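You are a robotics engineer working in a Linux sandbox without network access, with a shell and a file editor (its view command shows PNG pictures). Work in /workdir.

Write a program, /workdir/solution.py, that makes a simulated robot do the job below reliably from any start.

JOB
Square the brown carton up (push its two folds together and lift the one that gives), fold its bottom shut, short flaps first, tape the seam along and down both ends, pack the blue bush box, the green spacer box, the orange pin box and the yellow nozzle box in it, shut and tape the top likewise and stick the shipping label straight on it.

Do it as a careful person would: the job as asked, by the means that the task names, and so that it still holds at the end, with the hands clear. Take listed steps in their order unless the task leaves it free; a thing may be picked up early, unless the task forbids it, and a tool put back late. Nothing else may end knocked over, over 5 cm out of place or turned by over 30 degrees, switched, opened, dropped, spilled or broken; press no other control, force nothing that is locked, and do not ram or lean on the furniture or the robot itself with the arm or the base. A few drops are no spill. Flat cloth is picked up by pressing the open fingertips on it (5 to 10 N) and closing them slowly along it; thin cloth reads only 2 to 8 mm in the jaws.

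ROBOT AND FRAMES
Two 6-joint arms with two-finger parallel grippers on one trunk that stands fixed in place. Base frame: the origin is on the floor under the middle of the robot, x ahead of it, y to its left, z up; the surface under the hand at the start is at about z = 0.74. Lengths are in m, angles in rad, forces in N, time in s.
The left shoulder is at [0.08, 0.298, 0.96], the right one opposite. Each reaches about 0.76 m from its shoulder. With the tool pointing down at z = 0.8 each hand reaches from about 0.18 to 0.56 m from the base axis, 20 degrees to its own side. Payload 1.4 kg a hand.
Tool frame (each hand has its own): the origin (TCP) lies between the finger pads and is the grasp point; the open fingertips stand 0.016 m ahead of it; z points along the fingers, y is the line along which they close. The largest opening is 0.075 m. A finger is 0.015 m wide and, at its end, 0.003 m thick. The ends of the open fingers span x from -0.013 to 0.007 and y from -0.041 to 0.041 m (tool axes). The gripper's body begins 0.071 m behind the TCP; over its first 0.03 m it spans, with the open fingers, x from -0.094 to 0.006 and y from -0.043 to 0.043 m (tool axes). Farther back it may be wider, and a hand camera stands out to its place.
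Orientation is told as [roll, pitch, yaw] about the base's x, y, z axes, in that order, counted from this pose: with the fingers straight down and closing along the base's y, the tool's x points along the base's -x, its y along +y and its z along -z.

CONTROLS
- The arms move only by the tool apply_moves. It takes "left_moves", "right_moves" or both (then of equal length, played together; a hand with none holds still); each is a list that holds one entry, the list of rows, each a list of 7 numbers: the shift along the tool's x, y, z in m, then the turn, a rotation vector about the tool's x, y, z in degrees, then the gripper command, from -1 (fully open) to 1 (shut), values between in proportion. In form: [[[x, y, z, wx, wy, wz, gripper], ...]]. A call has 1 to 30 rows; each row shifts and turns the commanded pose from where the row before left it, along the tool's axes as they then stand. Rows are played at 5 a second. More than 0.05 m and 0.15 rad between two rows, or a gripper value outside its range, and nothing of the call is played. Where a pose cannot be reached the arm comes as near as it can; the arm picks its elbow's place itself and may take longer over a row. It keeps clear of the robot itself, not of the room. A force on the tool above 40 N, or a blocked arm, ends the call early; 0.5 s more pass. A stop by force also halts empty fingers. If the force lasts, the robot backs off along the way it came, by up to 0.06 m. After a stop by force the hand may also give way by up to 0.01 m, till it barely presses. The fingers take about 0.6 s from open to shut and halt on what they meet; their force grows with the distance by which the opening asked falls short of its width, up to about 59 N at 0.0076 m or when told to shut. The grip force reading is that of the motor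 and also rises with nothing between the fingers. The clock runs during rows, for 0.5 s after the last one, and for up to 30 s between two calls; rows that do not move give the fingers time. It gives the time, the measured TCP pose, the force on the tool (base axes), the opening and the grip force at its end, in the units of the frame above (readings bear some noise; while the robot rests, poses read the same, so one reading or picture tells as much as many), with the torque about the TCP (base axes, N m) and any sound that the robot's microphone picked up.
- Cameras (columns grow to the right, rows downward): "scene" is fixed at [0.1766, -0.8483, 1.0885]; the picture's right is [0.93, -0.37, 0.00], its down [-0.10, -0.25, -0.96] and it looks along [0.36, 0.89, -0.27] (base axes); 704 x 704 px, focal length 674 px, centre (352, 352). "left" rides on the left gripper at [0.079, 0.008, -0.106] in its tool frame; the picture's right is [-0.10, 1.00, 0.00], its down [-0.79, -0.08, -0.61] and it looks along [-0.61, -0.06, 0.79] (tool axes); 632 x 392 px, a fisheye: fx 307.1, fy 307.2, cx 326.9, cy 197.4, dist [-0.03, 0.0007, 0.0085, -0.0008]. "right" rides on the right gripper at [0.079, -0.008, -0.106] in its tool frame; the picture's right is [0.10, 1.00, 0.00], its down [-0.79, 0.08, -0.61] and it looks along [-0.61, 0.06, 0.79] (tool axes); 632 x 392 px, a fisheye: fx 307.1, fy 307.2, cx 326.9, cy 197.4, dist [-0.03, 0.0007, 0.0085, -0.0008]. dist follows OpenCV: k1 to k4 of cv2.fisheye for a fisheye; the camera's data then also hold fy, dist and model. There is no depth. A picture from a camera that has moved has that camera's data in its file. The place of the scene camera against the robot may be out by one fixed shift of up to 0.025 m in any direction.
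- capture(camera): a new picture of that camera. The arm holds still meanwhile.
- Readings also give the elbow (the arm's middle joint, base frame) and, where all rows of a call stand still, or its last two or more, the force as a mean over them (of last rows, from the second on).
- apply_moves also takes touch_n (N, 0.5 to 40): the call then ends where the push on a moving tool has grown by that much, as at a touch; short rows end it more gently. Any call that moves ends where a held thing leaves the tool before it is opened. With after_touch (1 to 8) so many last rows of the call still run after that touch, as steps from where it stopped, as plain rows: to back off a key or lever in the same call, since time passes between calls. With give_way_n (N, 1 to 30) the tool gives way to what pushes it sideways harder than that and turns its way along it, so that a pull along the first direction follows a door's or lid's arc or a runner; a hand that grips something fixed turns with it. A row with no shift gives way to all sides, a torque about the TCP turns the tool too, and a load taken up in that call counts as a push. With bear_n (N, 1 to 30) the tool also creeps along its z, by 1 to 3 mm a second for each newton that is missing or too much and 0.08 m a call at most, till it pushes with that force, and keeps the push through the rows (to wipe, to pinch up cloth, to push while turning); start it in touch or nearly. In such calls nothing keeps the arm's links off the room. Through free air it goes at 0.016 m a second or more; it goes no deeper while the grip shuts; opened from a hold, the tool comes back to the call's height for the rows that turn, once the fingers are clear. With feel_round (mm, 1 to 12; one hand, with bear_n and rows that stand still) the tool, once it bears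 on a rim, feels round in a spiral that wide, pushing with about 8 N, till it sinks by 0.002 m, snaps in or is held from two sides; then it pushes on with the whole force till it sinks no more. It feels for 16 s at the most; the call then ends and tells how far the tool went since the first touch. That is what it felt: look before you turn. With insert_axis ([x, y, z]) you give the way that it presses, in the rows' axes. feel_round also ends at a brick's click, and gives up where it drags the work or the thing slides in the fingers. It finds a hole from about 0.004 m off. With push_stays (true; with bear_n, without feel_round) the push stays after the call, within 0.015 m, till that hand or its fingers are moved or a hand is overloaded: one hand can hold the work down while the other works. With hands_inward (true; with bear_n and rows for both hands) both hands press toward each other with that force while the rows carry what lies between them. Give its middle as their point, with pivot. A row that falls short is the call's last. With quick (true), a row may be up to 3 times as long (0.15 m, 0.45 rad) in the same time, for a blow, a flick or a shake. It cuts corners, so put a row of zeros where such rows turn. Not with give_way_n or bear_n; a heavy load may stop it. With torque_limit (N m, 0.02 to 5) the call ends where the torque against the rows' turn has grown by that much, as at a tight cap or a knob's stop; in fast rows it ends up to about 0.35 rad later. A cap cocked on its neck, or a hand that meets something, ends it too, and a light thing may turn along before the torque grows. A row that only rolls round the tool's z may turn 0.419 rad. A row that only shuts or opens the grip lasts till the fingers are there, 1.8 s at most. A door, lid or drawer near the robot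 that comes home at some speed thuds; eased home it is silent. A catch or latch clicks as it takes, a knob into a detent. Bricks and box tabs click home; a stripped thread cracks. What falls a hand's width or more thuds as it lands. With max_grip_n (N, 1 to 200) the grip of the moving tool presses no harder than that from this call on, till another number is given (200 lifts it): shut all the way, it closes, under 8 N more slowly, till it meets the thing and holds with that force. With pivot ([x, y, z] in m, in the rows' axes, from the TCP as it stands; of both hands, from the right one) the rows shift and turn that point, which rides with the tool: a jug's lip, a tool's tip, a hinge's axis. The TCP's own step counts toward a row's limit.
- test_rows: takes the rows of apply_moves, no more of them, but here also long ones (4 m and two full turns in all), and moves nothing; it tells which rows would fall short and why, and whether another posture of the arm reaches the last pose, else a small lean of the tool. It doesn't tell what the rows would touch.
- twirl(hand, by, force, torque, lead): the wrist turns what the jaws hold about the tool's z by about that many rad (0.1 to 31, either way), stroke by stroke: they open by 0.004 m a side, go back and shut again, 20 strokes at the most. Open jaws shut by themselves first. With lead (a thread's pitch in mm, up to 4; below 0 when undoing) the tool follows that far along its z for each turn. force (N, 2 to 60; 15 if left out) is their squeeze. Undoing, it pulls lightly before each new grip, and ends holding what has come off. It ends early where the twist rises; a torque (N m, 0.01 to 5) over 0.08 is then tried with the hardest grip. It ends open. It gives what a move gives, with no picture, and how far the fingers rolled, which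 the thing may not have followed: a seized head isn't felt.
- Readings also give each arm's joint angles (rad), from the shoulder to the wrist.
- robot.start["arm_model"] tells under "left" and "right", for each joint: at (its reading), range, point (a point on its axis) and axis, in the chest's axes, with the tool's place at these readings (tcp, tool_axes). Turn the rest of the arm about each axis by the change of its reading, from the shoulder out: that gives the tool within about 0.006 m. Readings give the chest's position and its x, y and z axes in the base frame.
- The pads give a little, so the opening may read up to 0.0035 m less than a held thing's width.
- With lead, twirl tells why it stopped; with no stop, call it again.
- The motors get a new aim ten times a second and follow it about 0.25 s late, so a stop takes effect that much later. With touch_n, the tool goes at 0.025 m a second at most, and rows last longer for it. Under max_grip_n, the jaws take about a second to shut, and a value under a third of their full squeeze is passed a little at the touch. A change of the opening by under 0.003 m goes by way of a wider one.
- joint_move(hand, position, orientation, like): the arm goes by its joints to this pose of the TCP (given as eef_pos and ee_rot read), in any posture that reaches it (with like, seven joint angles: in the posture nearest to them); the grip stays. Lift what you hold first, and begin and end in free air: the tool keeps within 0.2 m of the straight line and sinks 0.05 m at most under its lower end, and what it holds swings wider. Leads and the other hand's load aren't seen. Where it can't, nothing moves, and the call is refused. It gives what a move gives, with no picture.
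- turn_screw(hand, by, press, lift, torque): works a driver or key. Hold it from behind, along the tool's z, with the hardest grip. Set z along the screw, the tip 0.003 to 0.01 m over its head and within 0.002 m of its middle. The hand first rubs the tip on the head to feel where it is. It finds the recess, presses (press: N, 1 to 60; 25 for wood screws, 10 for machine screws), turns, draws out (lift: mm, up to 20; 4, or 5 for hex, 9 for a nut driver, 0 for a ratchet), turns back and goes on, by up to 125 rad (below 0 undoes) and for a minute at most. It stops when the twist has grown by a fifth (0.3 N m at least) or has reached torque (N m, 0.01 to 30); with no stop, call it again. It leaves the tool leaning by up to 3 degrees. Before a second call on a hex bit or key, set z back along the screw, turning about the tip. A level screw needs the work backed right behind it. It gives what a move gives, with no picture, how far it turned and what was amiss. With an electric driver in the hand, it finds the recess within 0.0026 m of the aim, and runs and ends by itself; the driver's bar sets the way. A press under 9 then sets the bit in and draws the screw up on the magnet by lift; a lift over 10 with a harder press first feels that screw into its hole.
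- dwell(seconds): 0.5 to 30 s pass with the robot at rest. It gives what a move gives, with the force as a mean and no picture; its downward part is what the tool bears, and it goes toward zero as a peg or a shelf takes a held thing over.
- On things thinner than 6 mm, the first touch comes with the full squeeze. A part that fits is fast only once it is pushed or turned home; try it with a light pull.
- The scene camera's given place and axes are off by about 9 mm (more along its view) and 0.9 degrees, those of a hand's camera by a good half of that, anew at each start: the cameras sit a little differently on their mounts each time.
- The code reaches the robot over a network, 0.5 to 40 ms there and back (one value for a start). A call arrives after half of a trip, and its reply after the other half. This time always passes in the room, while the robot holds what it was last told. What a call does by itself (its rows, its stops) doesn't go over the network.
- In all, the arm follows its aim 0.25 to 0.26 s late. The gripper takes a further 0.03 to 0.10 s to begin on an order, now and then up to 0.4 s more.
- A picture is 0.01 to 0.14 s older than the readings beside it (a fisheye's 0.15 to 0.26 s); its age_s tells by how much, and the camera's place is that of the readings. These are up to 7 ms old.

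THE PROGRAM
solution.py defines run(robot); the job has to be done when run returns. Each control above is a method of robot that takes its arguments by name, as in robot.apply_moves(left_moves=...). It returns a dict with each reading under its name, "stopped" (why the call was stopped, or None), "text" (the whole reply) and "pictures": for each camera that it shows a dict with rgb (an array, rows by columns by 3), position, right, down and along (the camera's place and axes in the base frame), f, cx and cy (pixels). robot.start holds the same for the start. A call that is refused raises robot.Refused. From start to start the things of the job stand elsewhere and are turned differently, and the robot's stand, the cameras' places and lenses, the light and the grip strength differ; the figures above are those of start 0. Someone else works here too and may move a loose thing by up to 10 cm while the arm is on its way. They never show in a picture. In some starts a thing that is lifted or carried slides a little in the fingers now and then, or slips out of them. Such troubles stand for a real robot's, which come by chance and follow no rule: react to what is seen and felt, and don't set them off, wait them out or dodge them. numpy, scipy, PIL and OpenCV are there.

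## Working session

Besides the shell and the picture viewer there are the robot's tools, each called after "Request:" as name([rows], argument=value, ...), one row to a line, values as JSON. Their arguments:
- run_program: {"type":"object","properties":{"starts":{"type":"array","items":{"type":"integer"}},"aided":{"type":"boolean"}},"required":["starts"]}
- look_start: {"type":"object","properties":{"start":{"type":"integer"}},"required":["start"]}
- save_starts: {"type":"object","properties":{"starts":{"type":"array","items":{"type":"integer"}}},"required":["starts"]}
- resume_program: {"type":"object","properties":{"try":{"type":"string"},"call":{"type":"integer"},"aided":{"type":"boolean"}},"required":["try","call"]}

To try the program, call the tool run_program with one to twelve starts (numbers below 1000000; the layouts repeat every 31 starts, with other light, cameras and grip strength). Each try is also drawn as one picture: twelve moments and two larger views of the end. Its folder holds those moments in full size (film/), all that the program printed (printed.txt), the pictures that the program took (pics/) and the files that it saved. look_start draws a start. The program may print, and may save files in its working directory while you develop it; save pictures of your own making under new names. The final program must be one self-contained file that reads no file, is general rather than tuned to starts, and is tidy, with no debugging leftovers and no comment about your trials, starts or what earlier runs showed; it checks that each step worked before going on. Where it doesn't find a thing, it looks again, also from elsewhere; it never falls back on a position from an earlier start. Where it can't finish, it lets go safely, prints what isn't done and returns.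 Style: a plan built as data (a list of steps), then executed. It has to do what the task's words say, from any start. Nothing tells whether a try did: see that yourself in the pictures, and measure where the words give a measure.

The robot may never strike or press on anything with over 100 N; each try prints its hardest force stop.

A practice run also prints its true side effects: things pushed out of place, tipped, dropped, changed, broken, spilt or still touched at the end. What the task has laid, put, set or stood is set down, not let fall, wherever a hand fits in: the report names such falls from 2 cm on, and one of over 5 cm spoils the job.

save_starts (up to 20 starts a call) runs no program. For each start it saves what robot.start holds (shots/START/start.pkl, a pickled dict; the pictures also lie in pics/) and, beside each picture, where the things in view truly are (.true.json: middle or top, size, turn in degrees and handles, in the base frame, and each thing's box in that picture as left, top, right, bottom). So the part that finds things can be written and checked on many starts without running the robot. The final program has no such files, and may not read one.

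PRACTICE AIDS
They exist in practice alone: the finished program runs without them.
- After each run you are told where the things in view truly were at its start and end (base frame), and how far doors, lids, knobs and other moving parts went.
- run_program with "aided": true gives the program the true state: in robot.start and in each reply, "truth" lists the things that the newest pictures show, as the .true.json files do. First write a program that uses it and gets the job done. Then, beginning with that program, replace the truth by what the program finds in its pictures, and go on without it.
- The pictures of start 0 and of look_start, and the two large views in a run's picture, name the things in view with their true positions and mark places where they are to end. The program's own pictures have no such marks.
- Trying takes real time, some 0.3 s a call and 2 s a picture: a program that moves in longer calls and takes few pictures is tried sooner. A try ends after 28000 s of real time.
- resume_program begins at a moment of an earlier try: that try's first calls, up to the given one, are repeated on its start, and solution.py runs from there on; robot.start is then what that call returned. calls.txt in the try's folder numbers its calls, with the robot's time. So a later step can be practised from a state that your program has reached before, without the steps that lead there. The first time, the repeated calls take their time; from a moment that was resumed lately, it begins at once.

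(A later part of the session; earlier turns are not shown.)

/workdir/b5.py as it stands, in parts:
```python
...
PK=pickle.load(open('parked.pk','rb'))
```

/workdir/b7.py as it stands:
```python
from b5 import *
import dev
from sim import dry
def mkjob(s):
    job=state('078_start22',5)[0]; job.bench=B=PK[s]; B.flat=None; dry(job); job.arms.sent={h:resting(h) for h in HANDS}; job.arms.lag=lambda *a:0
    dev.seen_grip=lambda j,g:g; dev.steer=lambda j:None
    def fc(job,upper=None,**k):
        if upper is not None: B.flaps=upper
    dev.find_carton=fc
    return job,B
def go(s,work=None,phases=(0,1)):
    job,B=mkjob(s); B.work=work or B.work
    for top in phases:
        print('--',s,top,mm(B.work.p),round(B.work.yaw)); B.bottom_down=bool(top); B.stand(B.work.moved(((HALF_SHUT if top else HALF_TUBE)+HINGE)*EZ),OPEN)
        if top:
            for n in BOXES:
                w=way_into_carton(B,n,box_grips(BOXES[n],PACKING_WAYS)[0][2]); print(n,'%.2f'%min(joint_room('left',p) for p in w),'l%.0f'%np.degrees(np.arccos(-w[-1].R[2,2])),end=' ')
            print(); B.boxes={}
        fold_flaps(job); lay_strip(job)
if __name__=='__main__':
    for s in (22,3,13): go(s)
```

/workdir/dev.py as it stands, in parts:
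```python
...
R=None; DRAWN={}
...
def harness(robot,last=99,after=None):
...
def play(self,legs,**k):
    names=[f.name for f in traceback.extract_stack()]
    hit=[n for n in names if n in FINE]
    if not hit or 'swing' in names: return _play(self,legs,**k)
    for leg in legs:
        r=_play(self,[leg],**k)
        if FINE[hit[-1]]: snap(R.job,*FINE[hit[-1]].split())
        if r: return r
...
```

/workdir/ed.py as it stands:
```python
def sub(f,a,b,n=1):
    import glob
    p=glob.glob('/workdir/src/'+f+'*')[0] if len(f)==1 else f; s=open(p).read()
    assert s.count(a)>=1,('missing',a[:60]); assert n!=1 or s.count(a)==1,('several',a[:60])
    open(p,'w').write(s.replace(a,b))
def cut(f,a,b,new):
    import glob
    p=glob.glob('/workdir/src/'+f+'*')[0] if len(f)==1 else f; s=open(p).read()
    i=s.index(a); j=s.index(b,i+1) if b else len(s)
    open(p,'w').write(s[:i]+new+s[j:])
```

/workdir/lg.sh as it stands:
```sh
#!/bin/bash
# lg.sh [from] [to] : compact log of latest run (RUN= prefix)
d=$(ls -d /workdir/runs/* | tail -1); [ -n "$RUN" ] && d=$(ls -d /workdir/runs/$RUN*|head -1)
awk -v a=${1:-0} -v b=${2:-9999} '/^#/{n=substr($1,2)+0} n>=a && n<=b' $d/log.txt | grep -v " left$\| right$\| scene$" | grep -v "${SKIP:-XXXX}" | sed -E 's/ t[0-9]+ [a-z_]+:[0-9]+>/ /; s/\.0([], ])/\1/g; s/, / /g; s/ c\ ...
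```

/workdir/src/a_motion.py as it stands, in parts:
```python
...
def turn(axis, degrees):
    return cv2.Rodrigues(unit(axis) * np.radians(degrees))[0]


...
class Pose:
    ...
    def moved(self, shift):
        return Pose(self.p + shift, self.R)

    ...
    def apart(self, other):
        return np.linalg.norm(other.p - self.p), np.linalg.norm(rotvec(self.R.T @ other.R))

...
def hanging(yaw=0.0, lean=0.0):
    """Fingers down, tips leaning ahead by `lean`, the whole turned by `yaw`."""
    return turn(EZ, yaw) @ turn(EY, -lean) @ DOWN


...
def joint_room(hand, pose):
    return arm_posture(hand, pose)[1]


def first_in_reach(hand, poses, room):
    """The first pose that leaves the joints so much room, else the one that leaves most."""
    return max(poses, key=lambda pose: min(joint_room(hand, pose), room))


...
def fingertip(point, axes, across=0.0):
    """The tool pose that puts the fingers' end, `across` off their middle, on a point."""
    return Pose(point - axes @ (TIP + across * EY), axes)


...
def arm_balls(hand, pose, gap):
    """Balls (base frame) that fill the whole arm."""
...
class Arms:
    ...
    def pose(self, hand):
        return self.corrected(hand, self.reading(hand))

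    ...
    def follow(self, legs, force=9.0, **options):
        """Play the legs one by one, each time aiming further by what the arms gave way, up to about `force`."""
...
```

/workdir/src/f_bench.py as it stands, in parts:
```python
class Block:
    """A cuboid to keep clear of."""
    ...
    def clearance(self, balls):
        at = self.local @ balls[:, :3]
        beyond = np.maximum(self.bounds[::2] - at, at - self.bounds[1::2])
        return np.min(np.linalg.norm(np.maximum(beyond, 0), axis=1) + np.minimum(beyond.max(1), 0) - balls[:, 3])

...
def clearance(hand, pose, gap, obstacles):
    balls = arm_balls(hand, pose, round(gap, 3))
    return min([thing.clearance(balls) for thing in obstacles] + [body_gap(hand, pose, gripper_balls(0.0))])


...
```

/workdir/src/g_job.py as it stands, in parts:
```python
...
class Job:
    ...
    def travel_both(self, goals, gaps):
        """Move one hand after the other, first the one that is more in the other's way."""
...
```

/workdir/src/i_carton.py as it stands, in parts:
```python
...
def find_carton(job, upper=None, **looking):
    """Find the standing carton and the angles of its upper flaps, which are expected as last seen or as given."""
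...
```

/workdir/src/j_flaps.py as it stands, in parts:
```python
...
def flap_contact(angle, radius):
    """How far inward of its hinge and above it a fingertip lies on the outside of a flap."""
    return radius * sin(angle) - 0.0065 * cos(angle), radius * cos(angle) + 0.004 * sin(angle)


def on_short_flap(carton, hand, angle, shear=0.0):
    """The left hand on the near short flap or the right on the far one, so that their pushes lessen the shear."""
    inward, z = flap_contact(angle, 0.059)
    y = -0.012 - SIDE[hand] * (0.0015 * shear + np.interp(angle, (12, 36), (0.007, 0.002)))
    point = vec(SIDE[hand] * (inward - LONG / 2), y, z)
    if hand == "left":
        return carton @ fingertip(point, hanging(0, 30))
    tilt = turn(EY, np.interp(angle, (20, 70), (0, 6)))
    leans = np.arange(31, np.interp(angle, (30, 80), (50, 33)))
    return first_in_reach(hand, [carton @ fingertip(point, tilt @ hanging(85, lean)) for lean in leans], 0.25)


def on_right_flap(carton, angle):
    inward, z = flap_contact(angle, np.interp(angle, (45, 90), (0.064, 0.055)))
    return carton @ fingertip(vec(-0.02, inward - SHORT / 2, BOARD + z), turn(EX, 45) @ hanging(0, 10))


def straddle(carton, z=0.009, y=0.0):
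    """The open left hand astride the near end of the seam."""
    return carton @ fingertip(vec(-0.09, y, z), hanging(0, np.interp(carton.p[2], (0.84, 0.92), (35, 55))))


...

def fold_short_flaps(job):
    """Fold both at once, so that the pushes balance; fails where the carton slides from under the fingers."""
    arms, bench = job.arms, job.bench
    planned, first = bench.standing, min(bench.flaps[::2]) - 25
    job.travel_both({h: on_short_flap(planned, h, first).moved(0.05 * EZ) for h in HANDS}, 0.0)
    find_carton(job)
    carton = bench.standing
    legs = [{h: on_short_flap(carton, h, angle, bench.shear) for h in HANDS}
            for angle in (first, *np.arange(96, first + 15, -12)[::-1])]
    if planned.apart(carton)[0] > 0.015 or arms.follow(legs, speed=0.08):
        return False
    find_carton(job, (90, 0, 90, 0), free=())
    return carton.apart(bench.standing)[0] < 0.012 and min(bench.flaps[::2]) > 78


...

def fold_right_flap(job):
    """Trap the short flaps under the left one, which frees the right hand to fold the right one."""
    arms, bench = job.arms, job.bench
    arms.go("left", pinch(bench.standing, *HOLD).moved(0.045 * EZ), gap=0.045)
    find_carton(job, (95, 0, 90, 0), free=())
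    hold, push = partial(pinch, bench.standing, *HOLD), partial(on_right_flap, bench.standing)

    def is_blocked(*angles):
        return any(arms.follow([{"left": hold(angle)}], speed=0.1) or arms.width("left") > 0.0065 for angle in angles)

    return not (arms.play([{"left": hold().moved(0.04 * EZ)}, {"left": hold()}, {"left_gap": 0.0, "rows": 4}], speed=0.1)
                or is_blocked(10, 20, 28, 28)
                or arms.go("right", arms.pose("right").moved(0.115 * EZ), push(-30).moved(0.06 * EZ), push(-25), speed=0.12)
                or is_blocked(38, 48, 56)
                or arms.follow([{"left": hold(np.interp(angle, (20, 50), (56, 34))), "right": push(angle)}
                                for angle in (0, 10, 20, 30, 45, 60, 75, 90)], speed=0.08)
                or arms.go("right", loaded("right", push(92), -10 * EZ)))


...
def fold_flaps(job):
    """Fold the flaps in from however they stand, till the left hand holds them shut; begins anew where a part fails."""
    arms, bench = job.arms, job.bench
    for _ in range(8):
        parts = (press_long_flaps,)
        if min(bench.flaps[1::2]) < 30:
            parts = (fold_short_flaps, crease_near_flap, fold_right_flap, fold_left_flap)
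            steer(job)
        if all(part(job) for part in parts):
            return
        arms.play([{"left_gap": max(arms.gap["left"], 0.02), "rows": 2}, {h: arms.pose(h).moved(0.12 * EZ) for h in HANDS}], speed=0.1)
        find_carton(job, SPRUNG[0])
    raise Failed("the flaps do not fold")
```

```bash
cd /workdir; cat > fl.sh <<'E'
#!/bin/bash
RUN=$1 W=300 ./lg.sh $2 $3 | grep -v "^   fit.*a0.[345]" | grep -v " :78 " | sed -E 's/c\[[-0-9 ]*\] t[0-9]+ //; s/ 9[12][0-9]\] y/] y/; s/ w[0-9.]+//g; s/( -?[0-9]+){4}\] a/] a/; s/ [a-z]tf=-?[0-9]+//g; s/ :[0-9]+ / /' | awk '/fit/{f=$0;next} {if(f)print f; f=""; print}' | cut -c1-${W:-150}
E
chmod +x fl.sh; ./fl.sh 083_start55 146 270 | grep -v "^#[0-9]* |l [^|]*$"
```

```text
#146 t272 in[457 -72] y-27 rw=85
== 5 fold the bottom shut
   fit card [460 -78] [-28 5 1 -0 3 -0] a0.77 n403
#152 t279 <genexpr>:165>fold_short_flaps:89 |l [307 -32 988] F[0 0 1] |r [594 -148 1001] F[-6 -1 -2] rw=85
#153 t280 <genexpr>:165>fold_short_flaps:89 |l [326 -44 993] F[2 -3 2] |r [577 -137 1010] F[-6 -1 -2] lbf=4 rbf=3 rw=85
#154 t281 <genexpr>:165>fold_short_flaps:89 |l [338 -48 991] F[-5 4 -3] |r [569 -131 1012] F[9 0 3] lbf=11 rbf=11 rw=86
#155 t282 <genexpr>:165>fold_short_flaps:89 |l [345 -48 989] F[0 -1 3] |r [561 -126 1011] F[-1 -3 -1] lbf=13 rbf=17 rw=86
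#156 t283 <genexpr>:165>fold_short_flaps:89 |l [356 -48 983] F[-6 3 2] |r [551 -124 1006] F[11 -1 3] lbf=16 rbf=34 rw=88
#157 t284 <genexpr>:165>fold_short_flaps:89 |l [386 -72 984] F[-3 2 -2] |r [516 -114 989] F[5 2 2] lbf=2 rbf=26 rw=88
#158 t285 <genexpr>:165>fold_short_flaps:89 |l [384 -67 974] F[-2 3 -2] |r [520 -114 984] F[0 1 0] lbf=2 rbf=26 rw=88
#159 t286 <genexpr>:165>fold_short_flaps:89 |l [386 -68 961] F[-1 1 1] |r [521 -112 974] F[6 2 2] lbf=4 rbf=26 rw=86
#160 t286 <genexpr>:165>fold_short_flaps:89 |l [389 -69 950] F[1 -1 3] |r [517 -109 960] F[-4 -1 -1] lbf=4 rbf=26 rw=86
#161 t287 <genexpr>:165>fold_short_flaps:89 |l [393 -72 938] F[-2 -1 4] |r [516 -107 946] F[0 0 -1] lbf=11 rbf=26 rw=86
   fit card [530 -121] [-22 3 90 0 90 0] a0.75 n366
#165 |l [393 -75 1064] F[0 -1 0] |r [527 -106 1078] F[-6 -1 -3] lbf=3 rbf=26 rw=86
   fit card [544 -116] [-23 4 38 1 27 0] a0.84 n356
   fit card [466 -85] [-28 3 38 1 28 -3] a0.72 n375
#184 t325 <genexpr>:165>fold_short_flaps:89 |l [345 -52 1002] F[0 1 1] |r [575 -145 1004] F[5 0 1] lbf=5 rbf=26 rw=86
#185 t326 <genexpr>:165>fold_short_flaps:89 |l [355 -54 990] F[-4 3 -1] |r [560 -137 1009] F[-3 -1 -1] lbf=11 rbf=29 rw=86
#186 t327 <genexpr>:165>fold_short_flaps:89 |l [366 -55 984] F[-4 4 -1] |r [554 -133 1006] F[5 0 3] lbf=12 rbf=41 rw=86
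#187 t328 <genexpr>:165>fold_short_flaps:89 |l [377 -61 980] F[-2 -1 2] |r [542 -130 997] F[9 0 3] lbf=14 rbf=58 rw=86
#188 t328 <genexpr>:165>fold_short_flaps:89 |l [392 -73 974] F[-4 3 -2] |r [524 -122 983] F[-6 -1 -2] in[520 -113] y-22 lbf=7 rbf=30 rw=87
#189 t329 <genexpr>:165>fold_short_flaps:89 |l [397 -75 965] F[1 -1 1] |r [520 -121 971] F[5 0 1] in[522 -115] y-22 lbf=9 rbf=30 rw=86
#190 t330 <genexpr>:165>fold_short_flaps:89 |l [398 -72 950] F[-1 0 2] |r [522 -118 960] F[5 0 0] in[529 -118] y-22 lbf=8 rbf=30 rw=86
#191 t331 <genexpr>:165>fold_short_flaps:89 |l [400 -75 941] F[-1 -1 4] |r [520 -118 948] F[6 2 1] in[529 -118] y-22 lbf=14 rbf=30 rw=86
   fit card [530 -125] [-23 3 90 -1 90 -1] a0.72 n382
#195 |l [399 -77 1066] F[-4 4 -4] |r [537 -110 1083] F[-6 -1 -4] lbf=7 rbf=30 rw=86
   fit card [540 -116] [-23 4 38 -3 30 0] a0.82 n375
   fit card [470 -87] [-28 3 10 -2 29 2] a0.85 n491
   fit card [464 -89] [-29 1 9 0 31 -2] a0.78 n397
#224 t378 <genexpr>:165>fold_short_flaps:89 |l [322 -43 993] F[2 -3 2] |r [589 -160 1004] F[8 1 2] lbf=7 rbf=30 rw=87
#225 t379 <genexpr>:165>fold_short_flaps:89 |l [336 -49 996] F[-2 2 -1] |r [576 -154 1009] F[-7 -1 -1] lbf=7 rbf=30 rw=87
#226 t380 <genexpr>:165>fold_short_flaps:89 |l [346 -53 996] F[-2 3 -1] |r [566 -146 1008] F[2 0 1] lbf=7 rbf=30 rw=87
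#227 t380 <genexpr>:165>fold_short_flaps:89 |l [360 -57 991] F[-4 2 -2] |r [557 -143 1009] F[6 1 3] lbf=10 rbf=34 rw=87
#228 t381 <genexpr>:165>fold_short_flaps:89 |l [366 -57 988] F[2 -4 3] |r [546 -140 1001] F[5 0 3] lbf=11 rbf=47 rw=87
#229 t382 <genexpr>:165>fold_short_flaps:89 |l [374 -60 976] F[-2 2 1] |r [540 -136 996] F[8 0 4] lbf=13 rbf=58 rw=87
#230 t383 <genexpr>:165>fold_short_flaps:89 |l [392 -74 972] F[-2 2 -1] |r [519 -129 983] F[6 1 1] lbf=7 rbf=30 rw=87
#231 t384 <genexpr>:165>fold_short_flaps:89 |l [394 -74 960] F[-3 3 1] |r [516 -128 969] F[2 0 1] lbf=9 rbf=30 rw=86
#232 t384 <genexpr>:165>fold_short_flaps:89 |l [396 -74 947] F[3 -3 2] |r [518 -126 958] F[-1 -1 -2] lbf=9 rbf=30 rw=86
#233 t385 <genexpr>:165>fold_short_flaps:89 |l [398 -75 936] F[-4 4 1] |r [516 -125 945] F[4 0 1] lbf=14 rbf=30 rw=86
   fit card [530 -128] [-25 3 90 -2 90 -0] a0.74 n416
#237 |l [396 -76 1059] F[3 -4 4] |r [545 -117 1083] F[-4 0 -4] lbf=7 rbf=30 rw=86
   fit card [542 -125] [-25 3 38 3 31 -3] a0.83 n318
   fit card [460 -88] [-28 2 38 0 32 -2] a0.74 n367
#256 t422 <genexpr>:165>fold_short_flaps:89 |l [343 -55 999] F[0 0 1] |r [560 -147 1011] F[8 2 2] lbf=9 rbf=30 rw=87
#257 t422 <genexpr>:165>fold_short_flaps:89 |l [350 -56 988] F[-4 3 -2] |r [554 -140 1009] F[2 0 0] lbf=10 rbf=31 rw=87
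#258 t423 <genexpr>:165>fold_short_flaps:89 |l [362 -58 982] F[1 -2 2] |r [545 -135 1002] F[-4 -1 -2] lbf=13 rbf=46 rw=87
#259 t424 <genexpr>:165>fold_short_flaps:89 |l [371 -63 979] F[-2 2 2] |r [536 -132 997] F[8 0 4] lbf=16 rbf=58 rw=87
#260 t425 <genexpr>:165>fold_short_flaps:89 |l [382 -69 973] F[-8 6 5] |r [531 -129 985] F[4 -1 3] bbf=-2 lbf=36 rbf=66 rw=87
#261 t426 <genexpr>:165>fold_short_flaps:89 |l [390 -74 963] F[-5 5 5] |r [522 -126 976] F[-2 -2 0] bbf=-2 lbf=58 rbf=74 rw=87
#262 t426 <genexpr>:165>fold_short_flaps:89 |l [398 -81 955] F[-3 1 8] |r [503 -120 954] F[4 0 1] lbf=77 rbf=40 rw=88
#263 t427 <genexpr>:165>fold_short_flaps:89 |l [401 -83 943] F[1 -1 7] |r [510 -120 946] F[-3 -1 0] lbf=103 rbf=40 rw=88
   fit card [493 -113] [-24 1 90 -1 90 -0] a0.89 n394
#267 |l [407 -89 951] F[-3 3 2] |r [510 -120 946] F[0 -1 0] lbf=91 rbf=40 rw=89left hand out of reach approached as far as the arm can: row 1 (row 1: 
```

```bash
cd /workdir && cat > e.py <<'E'
from ed import *
cut('j','def on_short_flap','def on_right_flap','''def on_near_flap(carton, angle):
    inward, z = flap_contact(angle, 0.061)
    return carton @ fingertip(vec(inward - LONG / 2, -0.01, z), hanging(0, 30))


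def on_far_flap(carton, angle):
    """The right fingertip ends near the hinge, where the flap presses on it hard enough to keep the carton from sliding."""
    inward, z = flap_contact(angle, np.interp(angle, (15, 55), (0.056, 0.038)))
    point, tilt = vec(LONG / 2 - inward, -0.008, z), turn(EY, np.interp(angle, (20, 70), (0, 6)))
    leans = np.arange(30, np.interp(angle, (30, 80), (50, 33)))
    return first_in_reach("right", [carton @ fingertip(point, tilt @ hanging(85, lean)) for lean in leans], 0.25)


''')
cut('j','def fold_short_flaps','def fold_right_flap','''def fold_far_flap(job):
    """Fold it with the right hand, which stays on it, while the left hand backs the near wall."""
    arms, bench = job.arms, job.bench
    planned, first = bench.standing, min(bench.flaps[2], 50) - 25
    backing = fingertip(vec(-HALF_LONG - 0.003, -0.008, -0.01), hanging(0, 58))
    job.travel_both({"left": planned @ backing.moved(-0.03 * EX), "right": on_far_flap(planned, first).moved(0.05 * EZ)}, 0.0)
    find_carton(job)
    carton = bench.standing
    legs = [{"left": carton @ backing, "right": on_far_flap(carton, angle)}
            for angle in (first, *np.arange(100, first + 15, -12)[::-1])]
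    if planned.apart(carton)[0] > 0.015 or arms.follow(legs, speed=0.08):
        return False
    arms.go("left", carton @ backing.moved(-0.03 * EX), on_near_flap(carton, -35).moved(-0.015 * carton.R[:, 0]), speed=0.12)
    find_carton(job, (bench.flaps[0], 0, 95, 0), free=())
    return carton.apart(bench.standing)[0] < 0.02


def fold_near_flap(job):
    """Bend it right in, so that it stays down, while the right hand holds the carton by the far one."""
    arms, carton = job.arms, job.bench.standing
    holding = arms.pose("right").moved(-0.001 * EZ)
    over = [{"left": on_near_flap(carton, angle), "right": holding} for angle in np.linspace(-4, 96, 11)]
    down = [{"left": carton @ fingertip(vec(along, 0.005, z), hanging(0, lean))} for along, z, lean in CREASING]
    if arms.follow(over, speed=0.08):
        return False
    find_carton(job, (90, 0, 90, 0), free=())
    slid = job.bench.standing @ carton.inv()
    down = [{"left": slid @ leg["left"]} for leg in down]
    return not (carton.apart(job.bench.standing)[0] > 0.02 or arms.follow(down + [{**down[-1], "rows": 30}], 5.0, speed=0.08)
                or arms.play(down[::-1] + [{"left": on_near_flap(carton, 96).moved(carton.R @ vec(-0.015, 0.02, 0.11))}], speed=0.1))


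''')
sub('j','''    down = [{"left": carton @ fingertip(vec(along, 0.005, z), hanging(0, lean))} for along, z, lean in CREASING]
    if arms''','''    if arms''')
sub('j','''    slid = job.bench.standing @ carton.inv()
    down = [{"left": slid @ leg["left"]} for leg in down]
''','''    down = [{"left": job.bench.standing @ fingertip(vec(along, 0.005, z), hanging(0, lean))} for along, z, lean in CREASING]
''')
sub('j','fold_short_flaps, crease_near_flap,','fold_far_flap, fold_near_flap,')
E
python3 e.py; sed -i 's/s\/ t\[0-9\]+ \[a-z_\]+:/s\/ t[0-9]+ [a-z_<>]+:/' lg.sh; cat > t.py <<'E'
from b7 import *
for s in (22,3):
  for hz in (HALF_TUBE,HALF_SHUT):
    K=PK[s].work.moved((hz+HINGE)*EZ); fl=Block(K,(-.12,.12,-.0885,-.085,-.1,.0895))
    print(s,[(a,'l%.0f'%np.degrees(np.arccos(-p.R[2,2])),'%.2f'%joint_room('right',p),round(1000*fl.clearance(arm_balls('right',p,0.)))) for a in (-25,4,28,52,76,100) for p in [on_far_flap(K,a)]])
dev.lay_strip=lay_strip=lambda j:None
import b7; b7.lay_strip=lay_strip
for s in (22,3,13): go(s)
E
python3 t.py; cat > solution.py <<'E'
import sys; sys.path.insert(0,'/workdir')
from dev import *
def run(robot): harness(robot,last=5)
E
```

```text
22 [(-25, 'l43', '0.27', 24), (4, 'l39', '0.29', 34), (28, 'l34', '0.26', 32), (52, 'l32', '0.27', 23), (76, 'l30', '0.25', 23), (100, 'l30', '0.39', 20)]
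22 [(-25, 'l33', '0.27', 39), (4, 'l30', '0.37', 44), (28, 'l30', '0.59', 38), (52, 'l30', '0.66', 26), (76, 'l30', '0.70', 23), (100, 'l30', '0.77', 20)]
3 [(-25, 'l30', '0.32', 43), (4, 'l30', '0.38', 44), (28, 'l30', '0.46', 38), (52, 'l30', '0.50', 26), (76, 'l30', '0.53', 23), (100, 'l30', '0.60', 20)]
3 [(-25, 'l30', '0.68', 43), (4, 'l30', '0.73', 44), (28, 'l30', '0.79', 38), (52, 'l30', '0.81', 26), (76, 'l30', '0.84', 23), (100, 'l30', '0.90', 20)]
-- 22 0 [470 -60 740] -28
   fold_right_flap 123 r.reach[-8, 0, 1]
-- 22 1 [470 -60 740] -28
blue 0.13 l32 green 0.12 l32 orange 0.11 l34 yellow 0.11 l32 
   fold_far_flap 86 l.carton[2, 0] l.stand[4, 6]
   fold_far_flap 93 l.stand[4, 0]
-- 3 0 [420 -110 740] -28
-- 3 1 [420 -110 740] -28
blue 0.12 l34 green 0.12 l32 orange 0.13 l34 yellow 0.17 l32 
   fold_far_flap 86 l.carton[-2, 0] l.stand[-46, 5]
   fold_far_flap 91 l.stand[-33, 0]
   fold_far_flap 91 l.stand[-20, 0]
   fold_far_flap 91 l.stand[-20, 0]
   fold_far_flap 91 l.stand[-20, 0]
   fold_far_flap 91 l.stand[-20, 0]
   fold_far_flap 91 l.stand[-20, 0]
   fold_far_flap 91 l.stand[-20, 0]
   fold_far_flap 91 l.stand[-20, 0]
   fold_far_flap 91 l.stand[-20, 0]
   fold_far_flap 91 l.stand[-20, 0]
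   fold_far_flap 91 l.stand[-20, 0]
   fold_far_flap 93 l.stand[-46, 0]
-- 13 0 [410 -120 740] -28
-- 13 1 [410 -120 740] -28
blue 0.11 l34 green 0.12 l32 orange 0.14 l34 yellow 0.15 l32 
   fold_far_flap 86 l.carton[-3, 0] l.stand[-56, 5]
   fold_far_flap 91 l.stand[-43, 0]
   fold_far_flap 91 l.stand[-30, 0]
   fold_far_flap 91 l.stand[-30, 0]
   fold_far_flap 91 l.stand[-30, 0]
   fold_far_flap 91 l.stand[-30, 0]
   fold_far_flap 91 l.stand[-30, 0]
   fold_far_flap 91 l.stand[-30, 0]
   fold_far_flap 91 l.stand[-30, 0]
   fold_far_flap 91 l.stand[-30, 0]
   fold_far_flap 91 l.stand[-30, 0]
   fold_far_flap 91 l.stand[-30, 0]
   fold_far_flap 93 l.stand[-56, 0]
```

```bash
cd /workdir && cat > e.py <<'E'
from ed import *
cut('j','    backing = fingertip','    find_carton(job, (bench.flaps[0]','''    before_wall = partial(on_near_wall, off=0.04, z=0.05)
    job.travel_both({"left": before_wall(planned), "right": on_far_flap(planned, first).moved(0.05 * EZ)}, 0.0)
    find_carton(job)
    carton = bench.standing
    legs = [{"left": on_near_wall(carton), "right": on_far_flap(carton, angle)} for angle in np.arange(100, first + 15, -12)[::-1]]
    if (planned.apart(carton)[0] > 0.015
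            or arms.follow([{"left": on_near_wall(carton, 0.025), "right": on_far_flap(carton, first)}] + legs, speed=0.08)):
        return False
    arms.go("left", on_near_wall(carton, 0.025), before_wall(carton), speed=0.12)
''')
sub('j','''def straddle(carton, z=0.009, y=0.0):
    """The open left hand astride the near end of the seam."""
    return carton @ fingertip(vec(-0.09, y, z), hanging(0, np.interp(carton.p[2], (0.84, 0.92), (35, 55))))
''','''def straddle(carton, z=0.009, y=0.0, along=-0.09):
    """The open left hand astride the near end of the seam."""
    return carton @ fingertip(vec(along, y, z), hanging(0, np.interp(carton.p[2], (0.84, 0.92), (35, 55))))


def on_near_wall(carton, off=0.003, z=-0.008):
    return straddle(carton, z, -0.008, -HALF_LONG - off)
''')
E
python3 e.py; python3 t.py | tail -n +5 | uniq
```

```text
-- 22 0 [470 -60 740] -28
   fold_right_flap 127 r.reach[-8, 0, 1]
-- 22 1 [470 -60 740] -28
blue 0.13 l32 green 0.12 l32 orange 0.11 l34 yellow 0.11 l32 
   fold_far_flap 90 l.carton[5, 0]
-- 3 0 [420 -110 740] -28
-- 3 1 [420 -110 740] -28
blue 0.12 l34 green 0.12 l32 orange 0.13 l34 yellow 0.17 l32 
   fold_far_flap 90 l.carton[1, 0]
   fold_far_flap 95 l.stand[5, 0]
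   fold_far_flap 95 l.stand[6, 0]
   fold_far_flap 97 l.stand[5, 0]
-- 13 0 [410 -120 740] -28
-- 13 1 [410 -120 740] -28
blue 0.11 l34 green 0.12 l32 orange 0.14 l34 yellow 0.15 l32 
   fold_far_flap 90 l.carton[0, 0]
   fold_far_flap 95 l.stand[5, 0]
   fold_far_flap 97 l.stand[5, 0]
```

Request:
resume_program(try="083_start57", call=121, aided=true)

```text
start 57: the program ran to its end; ended at 412 s after 153 calls; force stops 0; side effects: none; picture: runs/084_start57/film.png
truly, at the start (base frame, m): brown carton middle [0.48, -0.205, 0.742], turned -75.0 degrees; blue bush box middle [0.457, 0.002, 0.759], turned 176.0 degrees; brown carton inside top [0.437, -0.217, 0.828], turned -75.0 degrees; green spacer box middle [0.43, 0.169, 0.757], turned -56.0 degrees; orange pin box middle [0.633, -0.02, 0.755], turned 93.0 degrees; yellow nozzle box middle [0.604, 0.108, 0.758], turned 130.0 degrees; shipping label middle [0.746, 0.049, 0.815], turned -97.0 degrees; brown carton left bottom flap middle [0.384, -0.194, 0.749], turned to 0.0 degrees (shut 90.0, open 0.0); brown carton front bottom flap middle [0.389, -0.229, 0.742], turned to 0.0 degrees (shut 90.0, open 0.0); brown carton left wall middle [0.471, -0.171, 0.749], turned to 2.0 degrees (shut 90.0, open 0.0); brown carton back bottom flap middle [0.433, -0.394, 0.752], turned to 0.0 degrees (shut 90.0, open 0.0); brown carton left top flap middle [0.558, -0.148, 0.749], turned to 0.0 degrees (shut 90.0, open 0.0); brown carton front top flap middle [0.57, -0.181, 0.742], turned to 0.0 degrees (shut 90.0, open 0.0); brown carton back wall middle [0.524, -0.369, 0.752], turned to 178.0 degrees (shut 90.0, open 0.0); brown carton right bottom flap middle [0.446, -0.426, 0.745],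 turned to -0.0 degrees (shut 90.0, open 0.0); brown carton back top flap middle [0.614, -0.345, 0.752], turned to 0.0 degrees (shut 90.0, open 0.0)
truly, at the end (base frame, m): brown carton middle [0.419, -0.15, 0.876], turned -27.0 degrees; blue bush box middle [0.422, 0.335, 0.759], turned -91.0 degrees; brown carton inside top [0.458, -0.073, 0.921], turned -27.0 degrees; green spacer box middle [0.43, 0.169, 0.757], turned -56.0 degrees; orange pin box middle [0.419, 0.259, 0.755], turned 89.0 degrees; yellow nozzle box middle [0.508, 0.122, 0.758], turned 89.0 degrees; shipping label middle [0.746, 0.049, 0.815], turned -97.0 degrees; brown carton left bottom flap middle [0.369, -0.03, 0.966], turned to 1.3 degrees (shut 90.0, open 0.0); brown carton right bottom flap middle [0.58, -0.138, 0.966], turned to 6.4 degrees (shut 90.0, open 0.0); brown carton back bottom flap middle [0.533, -0.02, 0.97], turned to -0.2 degrees (shut 90.0, open 0.0); brown carton front bottom flap middle [0.418, -0.151, 0.97], turned to -1.2 degrees (shut 90.0, open 0.0); brown carton left wall middle [0.368, -0.029, 0.876], turned to 75.4 degrees (shut 90.0, open 0.0); brown carton right wall middle [0.584, -0.141, 0.876], turned to 75.4 degrees (shut 90.0, open 0.0); brown carton back wall middle [0.533, -0.02, 0.876], turned to 104.6 degrees (shut 90.0, open 0.0); brown carton left top flap middle [0.368, -0.029, 0.787], turned to 0.0 degrees (shut 90.0, open 0.0); brown carton right top flap middle [0.584, -0.141, 0.787], turned to -0.0 degrees (shut 90.0, open 0.0)
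truly, parts that move: brown carton left bottom flap turns from 90 (shut) to 0 (open) degrees: 0 at the start, -0.4 to 1.3 on the way, 1.3 at the end; brown carton front bottom flap turns from 90 (shut) to 0 (open) degrees: 0 at the start, -1.2 to 2.7 on the way, -1.2 at the end; brown carton left wall turns from 90 (shut) to 0 (open) degrees: 2 at the start, 2 to 129 on the way, 75.4 at the end; brown carton back bottom flap turns from 90 (shut) to 0 (open) degrees: 0 at the start, -4.3 to 0.7 on the way, -0.2 at the end; brown carton left top flap turns from 90 (shut) to 0 (open) degrees: 0 at the start, 0 to 0 on the way, 0 at the end; brown carton front top flap turns from 90 (shut) to 0 (open) degrees: 0 at the start, -4.3 to 0.8 on the way, -0.4 at the end; brown carton back wall turns from 90 (shut) to 0 (open) degrees: 178 at the start, 51 to 178 on the way, 104.6 at the end; brown carton right bottom flap turns from 90 (shut) to 0 (open) degrees: -0 at the start, -0 to 17.8 on the way, 6.4 at the end
from 083_start57/state_05_121_233.2.pk 0.0007
FAILED 5 #274 the flaps do not fold
```

```bash
cd /workdir && ./fl.sh 084 121 200 | head -70
```

```text
   fit card [480 -84] [-29 13 -1 2 -2 1] a0.94 n359
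#127 |l [308 0 1103] F[-1 1 -1] |r [582 -158 1148] F[6 0 3] rw=77
   fit card [467 -72] [-30 1 42 0 -1 -0] a0.85 n415
#136 |l [476 18 996] F[-1 1 0] in[463 -74] y-30 rw=77
   fit card [480 -82] [-29 13 -1 2 -1 1] a0.92 n363
#146 |l [307 6 1104] F[0 -2 0] |r [580 -157 1146] F[4 0 3] rw=77
   fit card [471 -67] [-30 -0 45 1 -0 1] a0.83 n437
#155 |l [478 21 996] F[0 0 0] in[464 -69] y-31 rw=78
   fit card [479 -77] [-29 13 -1 2 -0 1] a0.94 n354
#165 |l [307 8 1103] F[-1 2 -2] |r [580 -153 1147] F[-4 -1 -3] rw=77
   fit card [470 -63] [-29 0 59 2 -0 0] a0.83 n399
#174 |l [476 26 996] F[1 -2 2] in[463 -65] y-29 rw=78
   fit card [478 -76] [-29 13 64 1 -0 2] a0.83 n330
#184 |l [305 10 1104] F[-1 2 -3] |r [580 -152 1144] F[5 0 4] rw=77
   fit card [467 -64] [-30 1 37 1 -1 0] a0.84 n434
#193 |l [474 26 996] F[-2 1 0] in[461 -65] y-30 rw=78
```

```bash
cd /workdir && wc -l src/*.py && cat dev.py && cat build.sh && cat solution.py && ls -d runs/* 2>/dev/null | tail -12; ls
```

```text
   349 src/a_motion.py
   102 src/b_camera.py
   232 src/c_fit.py
   136 src/d_things.py
    70 src/e_poses.py
   175 src/f_bench.py
   185 src/g_job.py
   107 src/h_boxes.py
   324 src/i_carton.py
   178 src/j_flaps.py
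   189 src/k_tape.py
    46 src/l_pack.py
   169 src/m_label.py
    36 src/z_plan.py
  2298 total
import glob, os, sys, time, pickle, traceback, shutil
SRC=os.environ.get('SRC','/workdir/src')
_text=''
for _f in sorted(glob.glob(SRC+'/*.py')):
    _t=open(_f).read(); _text+=_t; exec(compile(_t, _f, 'exec'))
del run
np.set_printoptions(precision=3,suppress=True,linewidth=170)
mm=lambda v:'['+' '.join('%d'%round(1000*x) for x in np.ravel(v))+']'
rd=lambda v:'['+' '.join('%d'%round(x) for x in np.ravel(v))+']'
def draw(im,v,pts,col=(0,255,0),s=1,closed=False,pose=None):
    pts=np.array(pts,float)
    if closed: pts=np.vstack([pts,pts[:1]])
    P=np.vstack([np.linspace(a,b,12) for a,b in zip(pts[:-1],pts[1:])])
    uv=(v.project(P,pose)+.5)*s-.5
    cv2.polylines(im,[np.round(np.clip(uv,-5000,5000)*8).astype(np.int32)],False,col,1,cv2.LINE_AA,3)
def canvas(v,s=1): return cv2.resize(np.ascontiguousarray(v.rgb[...,::-1]),None,fx=s,fy=s,interpolation=cv2.INTER_CUBIC)
def overlay(v,shapes,s=1):
    im=canvas(v,s); h=cv2.resize(v.hidden.astype(np.uint8),im.shape[1::-1])>0; im[h]=im[h]*.7
    for sh in shapes:
        if sh.carrier and not len(sh.values) and sh.carrier!=v.name: continue
        C=sh.build(sh.values); C=v.tools[sh.carrier]@C if sh.carrier else C
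        for c,F in sh.parts:
            for f in F: draw(im,v,C[list(f)],s=s,closed=True)
    return im
class Proxy:
    def __init__(s,robot): s.robot,s.start,s.Refused,s.n,s.t=robot,robot.start,robot.Refused,0,robot.start['t']; s.T={}; s.now={}; s.job=None; s.note(robot.start); s.log=open('log.txt','w',1)
    def note(s,r):
        s.t=r.get('t',s.t)
        if r.get('truth'): s.now={x['name']:x for x in r['truth']}; s.T.update(s.now)
    def __getattr__(s,name):
        def call(**k):
            r=getattr(s.robot,name)(**k); s.n+=1; s.note(r)
            who=[f for f in traceback.extract_stack()[:-1] if '/src' in f.filename and 'a_motion' not in f.filename and 'c_fit' not in f.filename or f.filename.endswith('solution.py')]
            o='#%d t%.0f %s'%(s.n,s.t,'>'.join('%s:%d'%(f.name,f.lineno) for f in who[-2:]))
            if name=='capture': r['pictures'][k['camera']]['call']=s.n; s.log.write(o+' '+k['camera']+'\n'); return r
            notes=[l[:130] for l in r['text'].split('\n') if not l.startswith(('left_','right_','t:','chest','stops so')) and 'joints allow' not in l]
            if [x for x in notes if x not in('heard: rip','heard: snap') and 'as much as was asked' not in x]: print('  NOTE',o,*notes)
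            for h in HANDS:
                if h+'_moves' in k: o+=' |%s %s F%s w%.1f'%(h[0],mm(r[h+'_eef_pos']),rd(r[h+'_contact_force']),1000*r[h+'_gripper_width'])
            s.log.write(o+' '+carton_text(s.now)+' '.join(notes)+'\n')
            return r
        return call
def carton_text(T):
    o=''
    for n,x in T.items():
        if n=='brown carton inside': o+='in%s y%s '%(mm(x['top']),x['yaw'])
        elif n=='brown carton': o+='c%s t%s '%(mm(x['centre']),x['tilt'])
    return o+' '.join('%s=%.0f'%(''.join(w[0] for w in n.split()[2:]),x['now']) for n,x in sorted(T.items()) if 'now' in x and (abs(x['now'])>2 or 'right wall' in n) and 'left wall' not in n and 'back wall' not in n)
R=None; DRAWN={}
_view=Sight.view
def view(self,name,picture):
    v=_view(self,name,picture); v.call=picture.get('call',0)
    if R:
        pickle.dump(dict(name=name,pic=picture,T=R.now,last={k:x for k,x in self.arms.last.items() if k not in('pictures','truth')},errors=self.errors,white=self.white),open('v%03d.pkl'%v.call,'wb'))
        DRAWN[v.call]=(v,{})
    return v
Sight.view=view
_fit=Sight.fit
def fit(self,views,shapes,*a,**k):
    _fit(self,views,shapes,*a,**k)
    if R:
        for v in views:
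            for sh in shapes: DRAWN.setdefault(v.call,(v,{}))[1][str(sh.parts)[:40]+str(sh.carrier)]=sh
        if max(sh.agreement for sh in shapes)>.3: R.log.write('   fit '+' '.join('%s %s %s a%.2f n%d'%(sh.parts[0][0],mm(sh.values[:2]),np.round(sh.values[2:],3 if sh.carrier else 0).tolist(),sh.agreement,sh.sought) for sh in shapes if len(sh.values))+'\n')
Sight.fit=fit
def flush():
    for c,(v,sh) in DRAWN.items(): cv2.imwrite('o%03d_%s.png'%(c,v.name),overlay(v,sh.values()))
    DRAWN.clear()
def save(job,i):
    a=job.arms; r,l=a.robot,a.last; a.robot=None; a.last={k:x for k,x in l.items() if k not in('pictures','truth')}
    pickle.dump((job,i,R.n,R.T),open('state_%02d_%d_%.1f.pk'%(i,R.n,R.t),'wb')); a.robot,a.last=r,l
def begin(robot,state=None):
    global R
    R=Proxy(robot); i=0
    if robot.start['t']>1:
        best=None
        for f in sorted(glob.glob('/workdir/runs/*/state_*.pk')):
            if abs(float(f.split('_')[-1][:-3])-robot.start['t'])<8:
                x=pickle.load(open(f,'rb')); e=sum(np.abs(vec(*x[0].arms.last[h+'_eef_pos'])-robot.start[h+'_eef_pos']).sum() for h in HANDS)+.002*abs(float(f.split('_')[-1][:-3])-robot.start['t'])
                if best is None or e<=best[0]: best=(e,f,x)
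        job,i,R.n,T=best[2]; R.T={**T,**R.T}; print('from',best[1][14:],'%.4f'%best[0]); job.arms.robot=R; job.arms.last=robot.start
    else: job=Job(R)
    R.job=job; return job,i
def harness(robot,last=99,after=None):
    job,i=begin(robot)
    try:
        for i in range(i,min(last+1,len(PLAN))):
            title,step,*a=PLAN[i]; R.log.write('== %d %s\n'%(i,title)); step(job,*a); flush()
            job.arms.last=R.dwell(seconds=.5); save(job,i+1); print('%d#%d'%(i,R.n),end=' ')
        if after: after(job,R)
        if last==99: lab(job,'DONE')
    except Failed as e: print('FAILED',i,'#%d'%R.n,e)
    except Exception: print(traceback.format_exc()[-900:])
    flush()
def report(job,name):
    B=job.bench
    if name=='survey': return 'edge %.2f end %.2f bin%s sq%s %d w%s'%(B.edge,B.end,mm(B.bin.p[:2]),mm(B.squaring.p[:2]),round(B.squaring.yaw),mm(B.work.p[:2]))
    return carton_text(R.now) if name!='make_room' else ''
def state(run,i):
    return pickle.load(open(glob.glob('/workdir/runs/%s*/state_%02d_*'%(run,i))[0],'rb'))
def loadview(f):
    d=pickle.load(open(f,'rb'))
    class X: start=dict(d['last'],pictures={})
    S=Sight(Arms(X)); S.white=d['white']; S.errors=d['errors']; S.arms.offsets={h:S.errors[S.SLOTS[h]][:6] for h in HANDS}
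    return S.view(d['name'],d['pic']),S,d['T']
def show(job,tag='',frame=None,hands=HANDS,at=TIP):
    A=job.arms; F=frame or Pose(); o='%s #%d'%(tag,R.n)
    for h in hands:
        m=A.pose(h); p=at[h] if isinstance(at,dict) else at
        o+=' |%s %s r%s F%s'%(h[0],mm(F.inv()@(m@p)),rd(F.R.T@np.degrees(rotvec(m.R@A.aim(h).R.T))),rd(F.R.T@A.force(h)))
    print(o,carton_text(R.now))
def mark(job,i):
    job.arms.last=R.dwell(seconds=.5); save(job,i); print('mark #%d'%R.n)
def snap(job,*cams): job.sight.look(*(cams or ['scene'])); flush()
def ang(n):
    v=[x['now'] for k,x in R.now.items() if k.endswith(n)]
    return v[0] if v else None
FINE={}
_play=Arms.play
def play(self,legs,**k):
    names=[f.name for f in traceback.extract_stack()]
    hit=[n for n in names if n in FINE]
    if not hit or 'swing' in names: return _play(self,legs,**k)
    for leg in legs:
        r=_play(self,[leg],**k)
        if FINE[hit[-1]]: snap(R.job,*FINE[hit[-1]].split())
        if r: return r
Arms.play=play
_begin=begin
def begin(robot):
    job,i=_begin(robot)
    vars(job.bench).setdefault('flaps',OPEN)
    for k,v in vars(Bench()).items(): vars(job.bench).setdefault(k,v)
    return job,i
def true_gun(A,gr):
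    x=[x for x in A.last['truth'] if 'gun' in x['name']][0]; G=A.pose('right')@gr.inv()
    def mk(v): return Pose(G.p+v[:3],Rotation.from_rotvec(v[3:]).as_matrix()@G.R)
    def f(v):
        g=mk(v); r=[(g@vec(.0934,.017,0)-x['centre'])/.0003,[(np.degrees(np.arccos(g.R[2,2]))-x['tilt'])/.3,wrap(g.yaw-x['yaw'])/.3*min(1,3*np.hypot(*g.R[:2,0]))],v[:3]/.01,v[3:]/.03]
        if 'handles' in x: r.append((g.p-x['handles'][0])/.0003)
        return np.concatenate(r)
    return mk(least_squares(f,np.zeros(6)).x)
def gs(job,t=''):
    A=job.arms; K=job.bench.standing; gr=TAPING_GRIP
    f=lambda g:'%s s%.0f h%.0f t%.0f'%(mm(g@ROLLER),np.degrees(np.arcsin(g.R[2,2])),np.degrees(np.arcsin(g.R[0,2])),np.degrees(np.arctan2(g.R[0,0],-g.R[2,0])))
    try: tr=f(K.inv()@true_gun(A,gr))
    except Exception: tr='?'
    c=R.now.get('brown carton')
    o='%s r%s true%s c%s %s'%(t,mm(K.inv()@A.pose('right')@gr.inv()@ROLLER),tr,mm(K.inv()@vec(*c['centre'])) if c else '',A.heard)
    q=arm_posture('right',A.pose('right'))[0]; J=twists('right',q); P=A.pose('right'); g=P@gr.inv()
    tau=STIFFNESS*(arm_posture('right',A.aim('right'))[0]-q)-J@np.r_[GUN_WEIGHT,np.cross(g@GUN_MIDDLE-P.p,GUN_WEIGHT)]
    M=J[:,:3]+np.cross(J[:,3:],g@ROLLER-P.p); w=vec(1,1,1,8,8,8)[:,None]; o+=' E'+rd(K.R.T@np.linalg.lstsq(M*w,tau*w[:,0],rcond=None)[0])
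    open('gun.txt','a').write(o+'\n')
def trace_gun():
    _go=Arms.go
    def go(self,hand,*a,**k):
        r=_go(self,hand,*a,**k)
        if 'roll_tape' in [f.name for f in traceback.extract_stack()]: gs(R.job,str(R.n))
        return r
    Arms.go=go
_tc=tape_contrast
def tape_contrast(*a):
    r=_tc(*a)
    if R: R.log.write(('%.2f'%r if r is not None else '-')+(' ' if a[2] is not SEAM[-1][0] else ' contrast\n'))
    return r
def lab(job,t=''):
    x=R.now.get('shipping label'); K=job.bench.standing
    print(t,R.n,x and '%s %s %s y%.1f t%s %s'%(mm(x['centre']),mm(K.inv()@vec(*x['centre'])),mm(x['size']),wrap(x['yaw']+90-K.yaw,180),x['tilt'],x['foot_top_z']),'tip',mm(K.inv()@job.arms.pose('left')@TIP),'w%.1f'%(1000*job.arms.width('left')),job.arms.heard)
#!/bin/bash
cd /workdir; cat src/*.py > final.py; python3 -m py_compile final.py && cp final.py solution.py; wc solution.py
import sys; sys.path.insert(0,'/workdir')
from dev import *
def run(robot): harness(robot,last=5)
runs/080_start55
runs/081_start55
runs/082_start46
runs/083_start35
runs/083_start36
runs/083_start37
runs/083_start45
runs/083_start46
runs/083_start53
runs/083_start55
runs/083_start57
runs/084_start57
__pycache__
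anch.pk
b1.py
b2.py
b3.py
b4.py
b5.py
b6.py
b7.py
benches.pk
build.sh
camerr.pk
dev.py
e.py
ed.py
fl.sh
g.py
h.py
k1.py
lay.png
lay.py
lay2.py
layouts.pk
lf.sh
lg.sh
m.png
m1.png
m2.png
matches.pk
mont.py
o1.txt
o2.txt
old
old2
p1.py
p2.py
p3.py
p4.py
p5.py
p6.py
p7.py
parked.pk
pics
rows.pk
runs
s1.py
s2.py
s3.py
s4.py
shots
sim.py
solution.py
src
start0
t.py
t3.py
t4.py
t5.py
tr.py
v.sh
z.png
```

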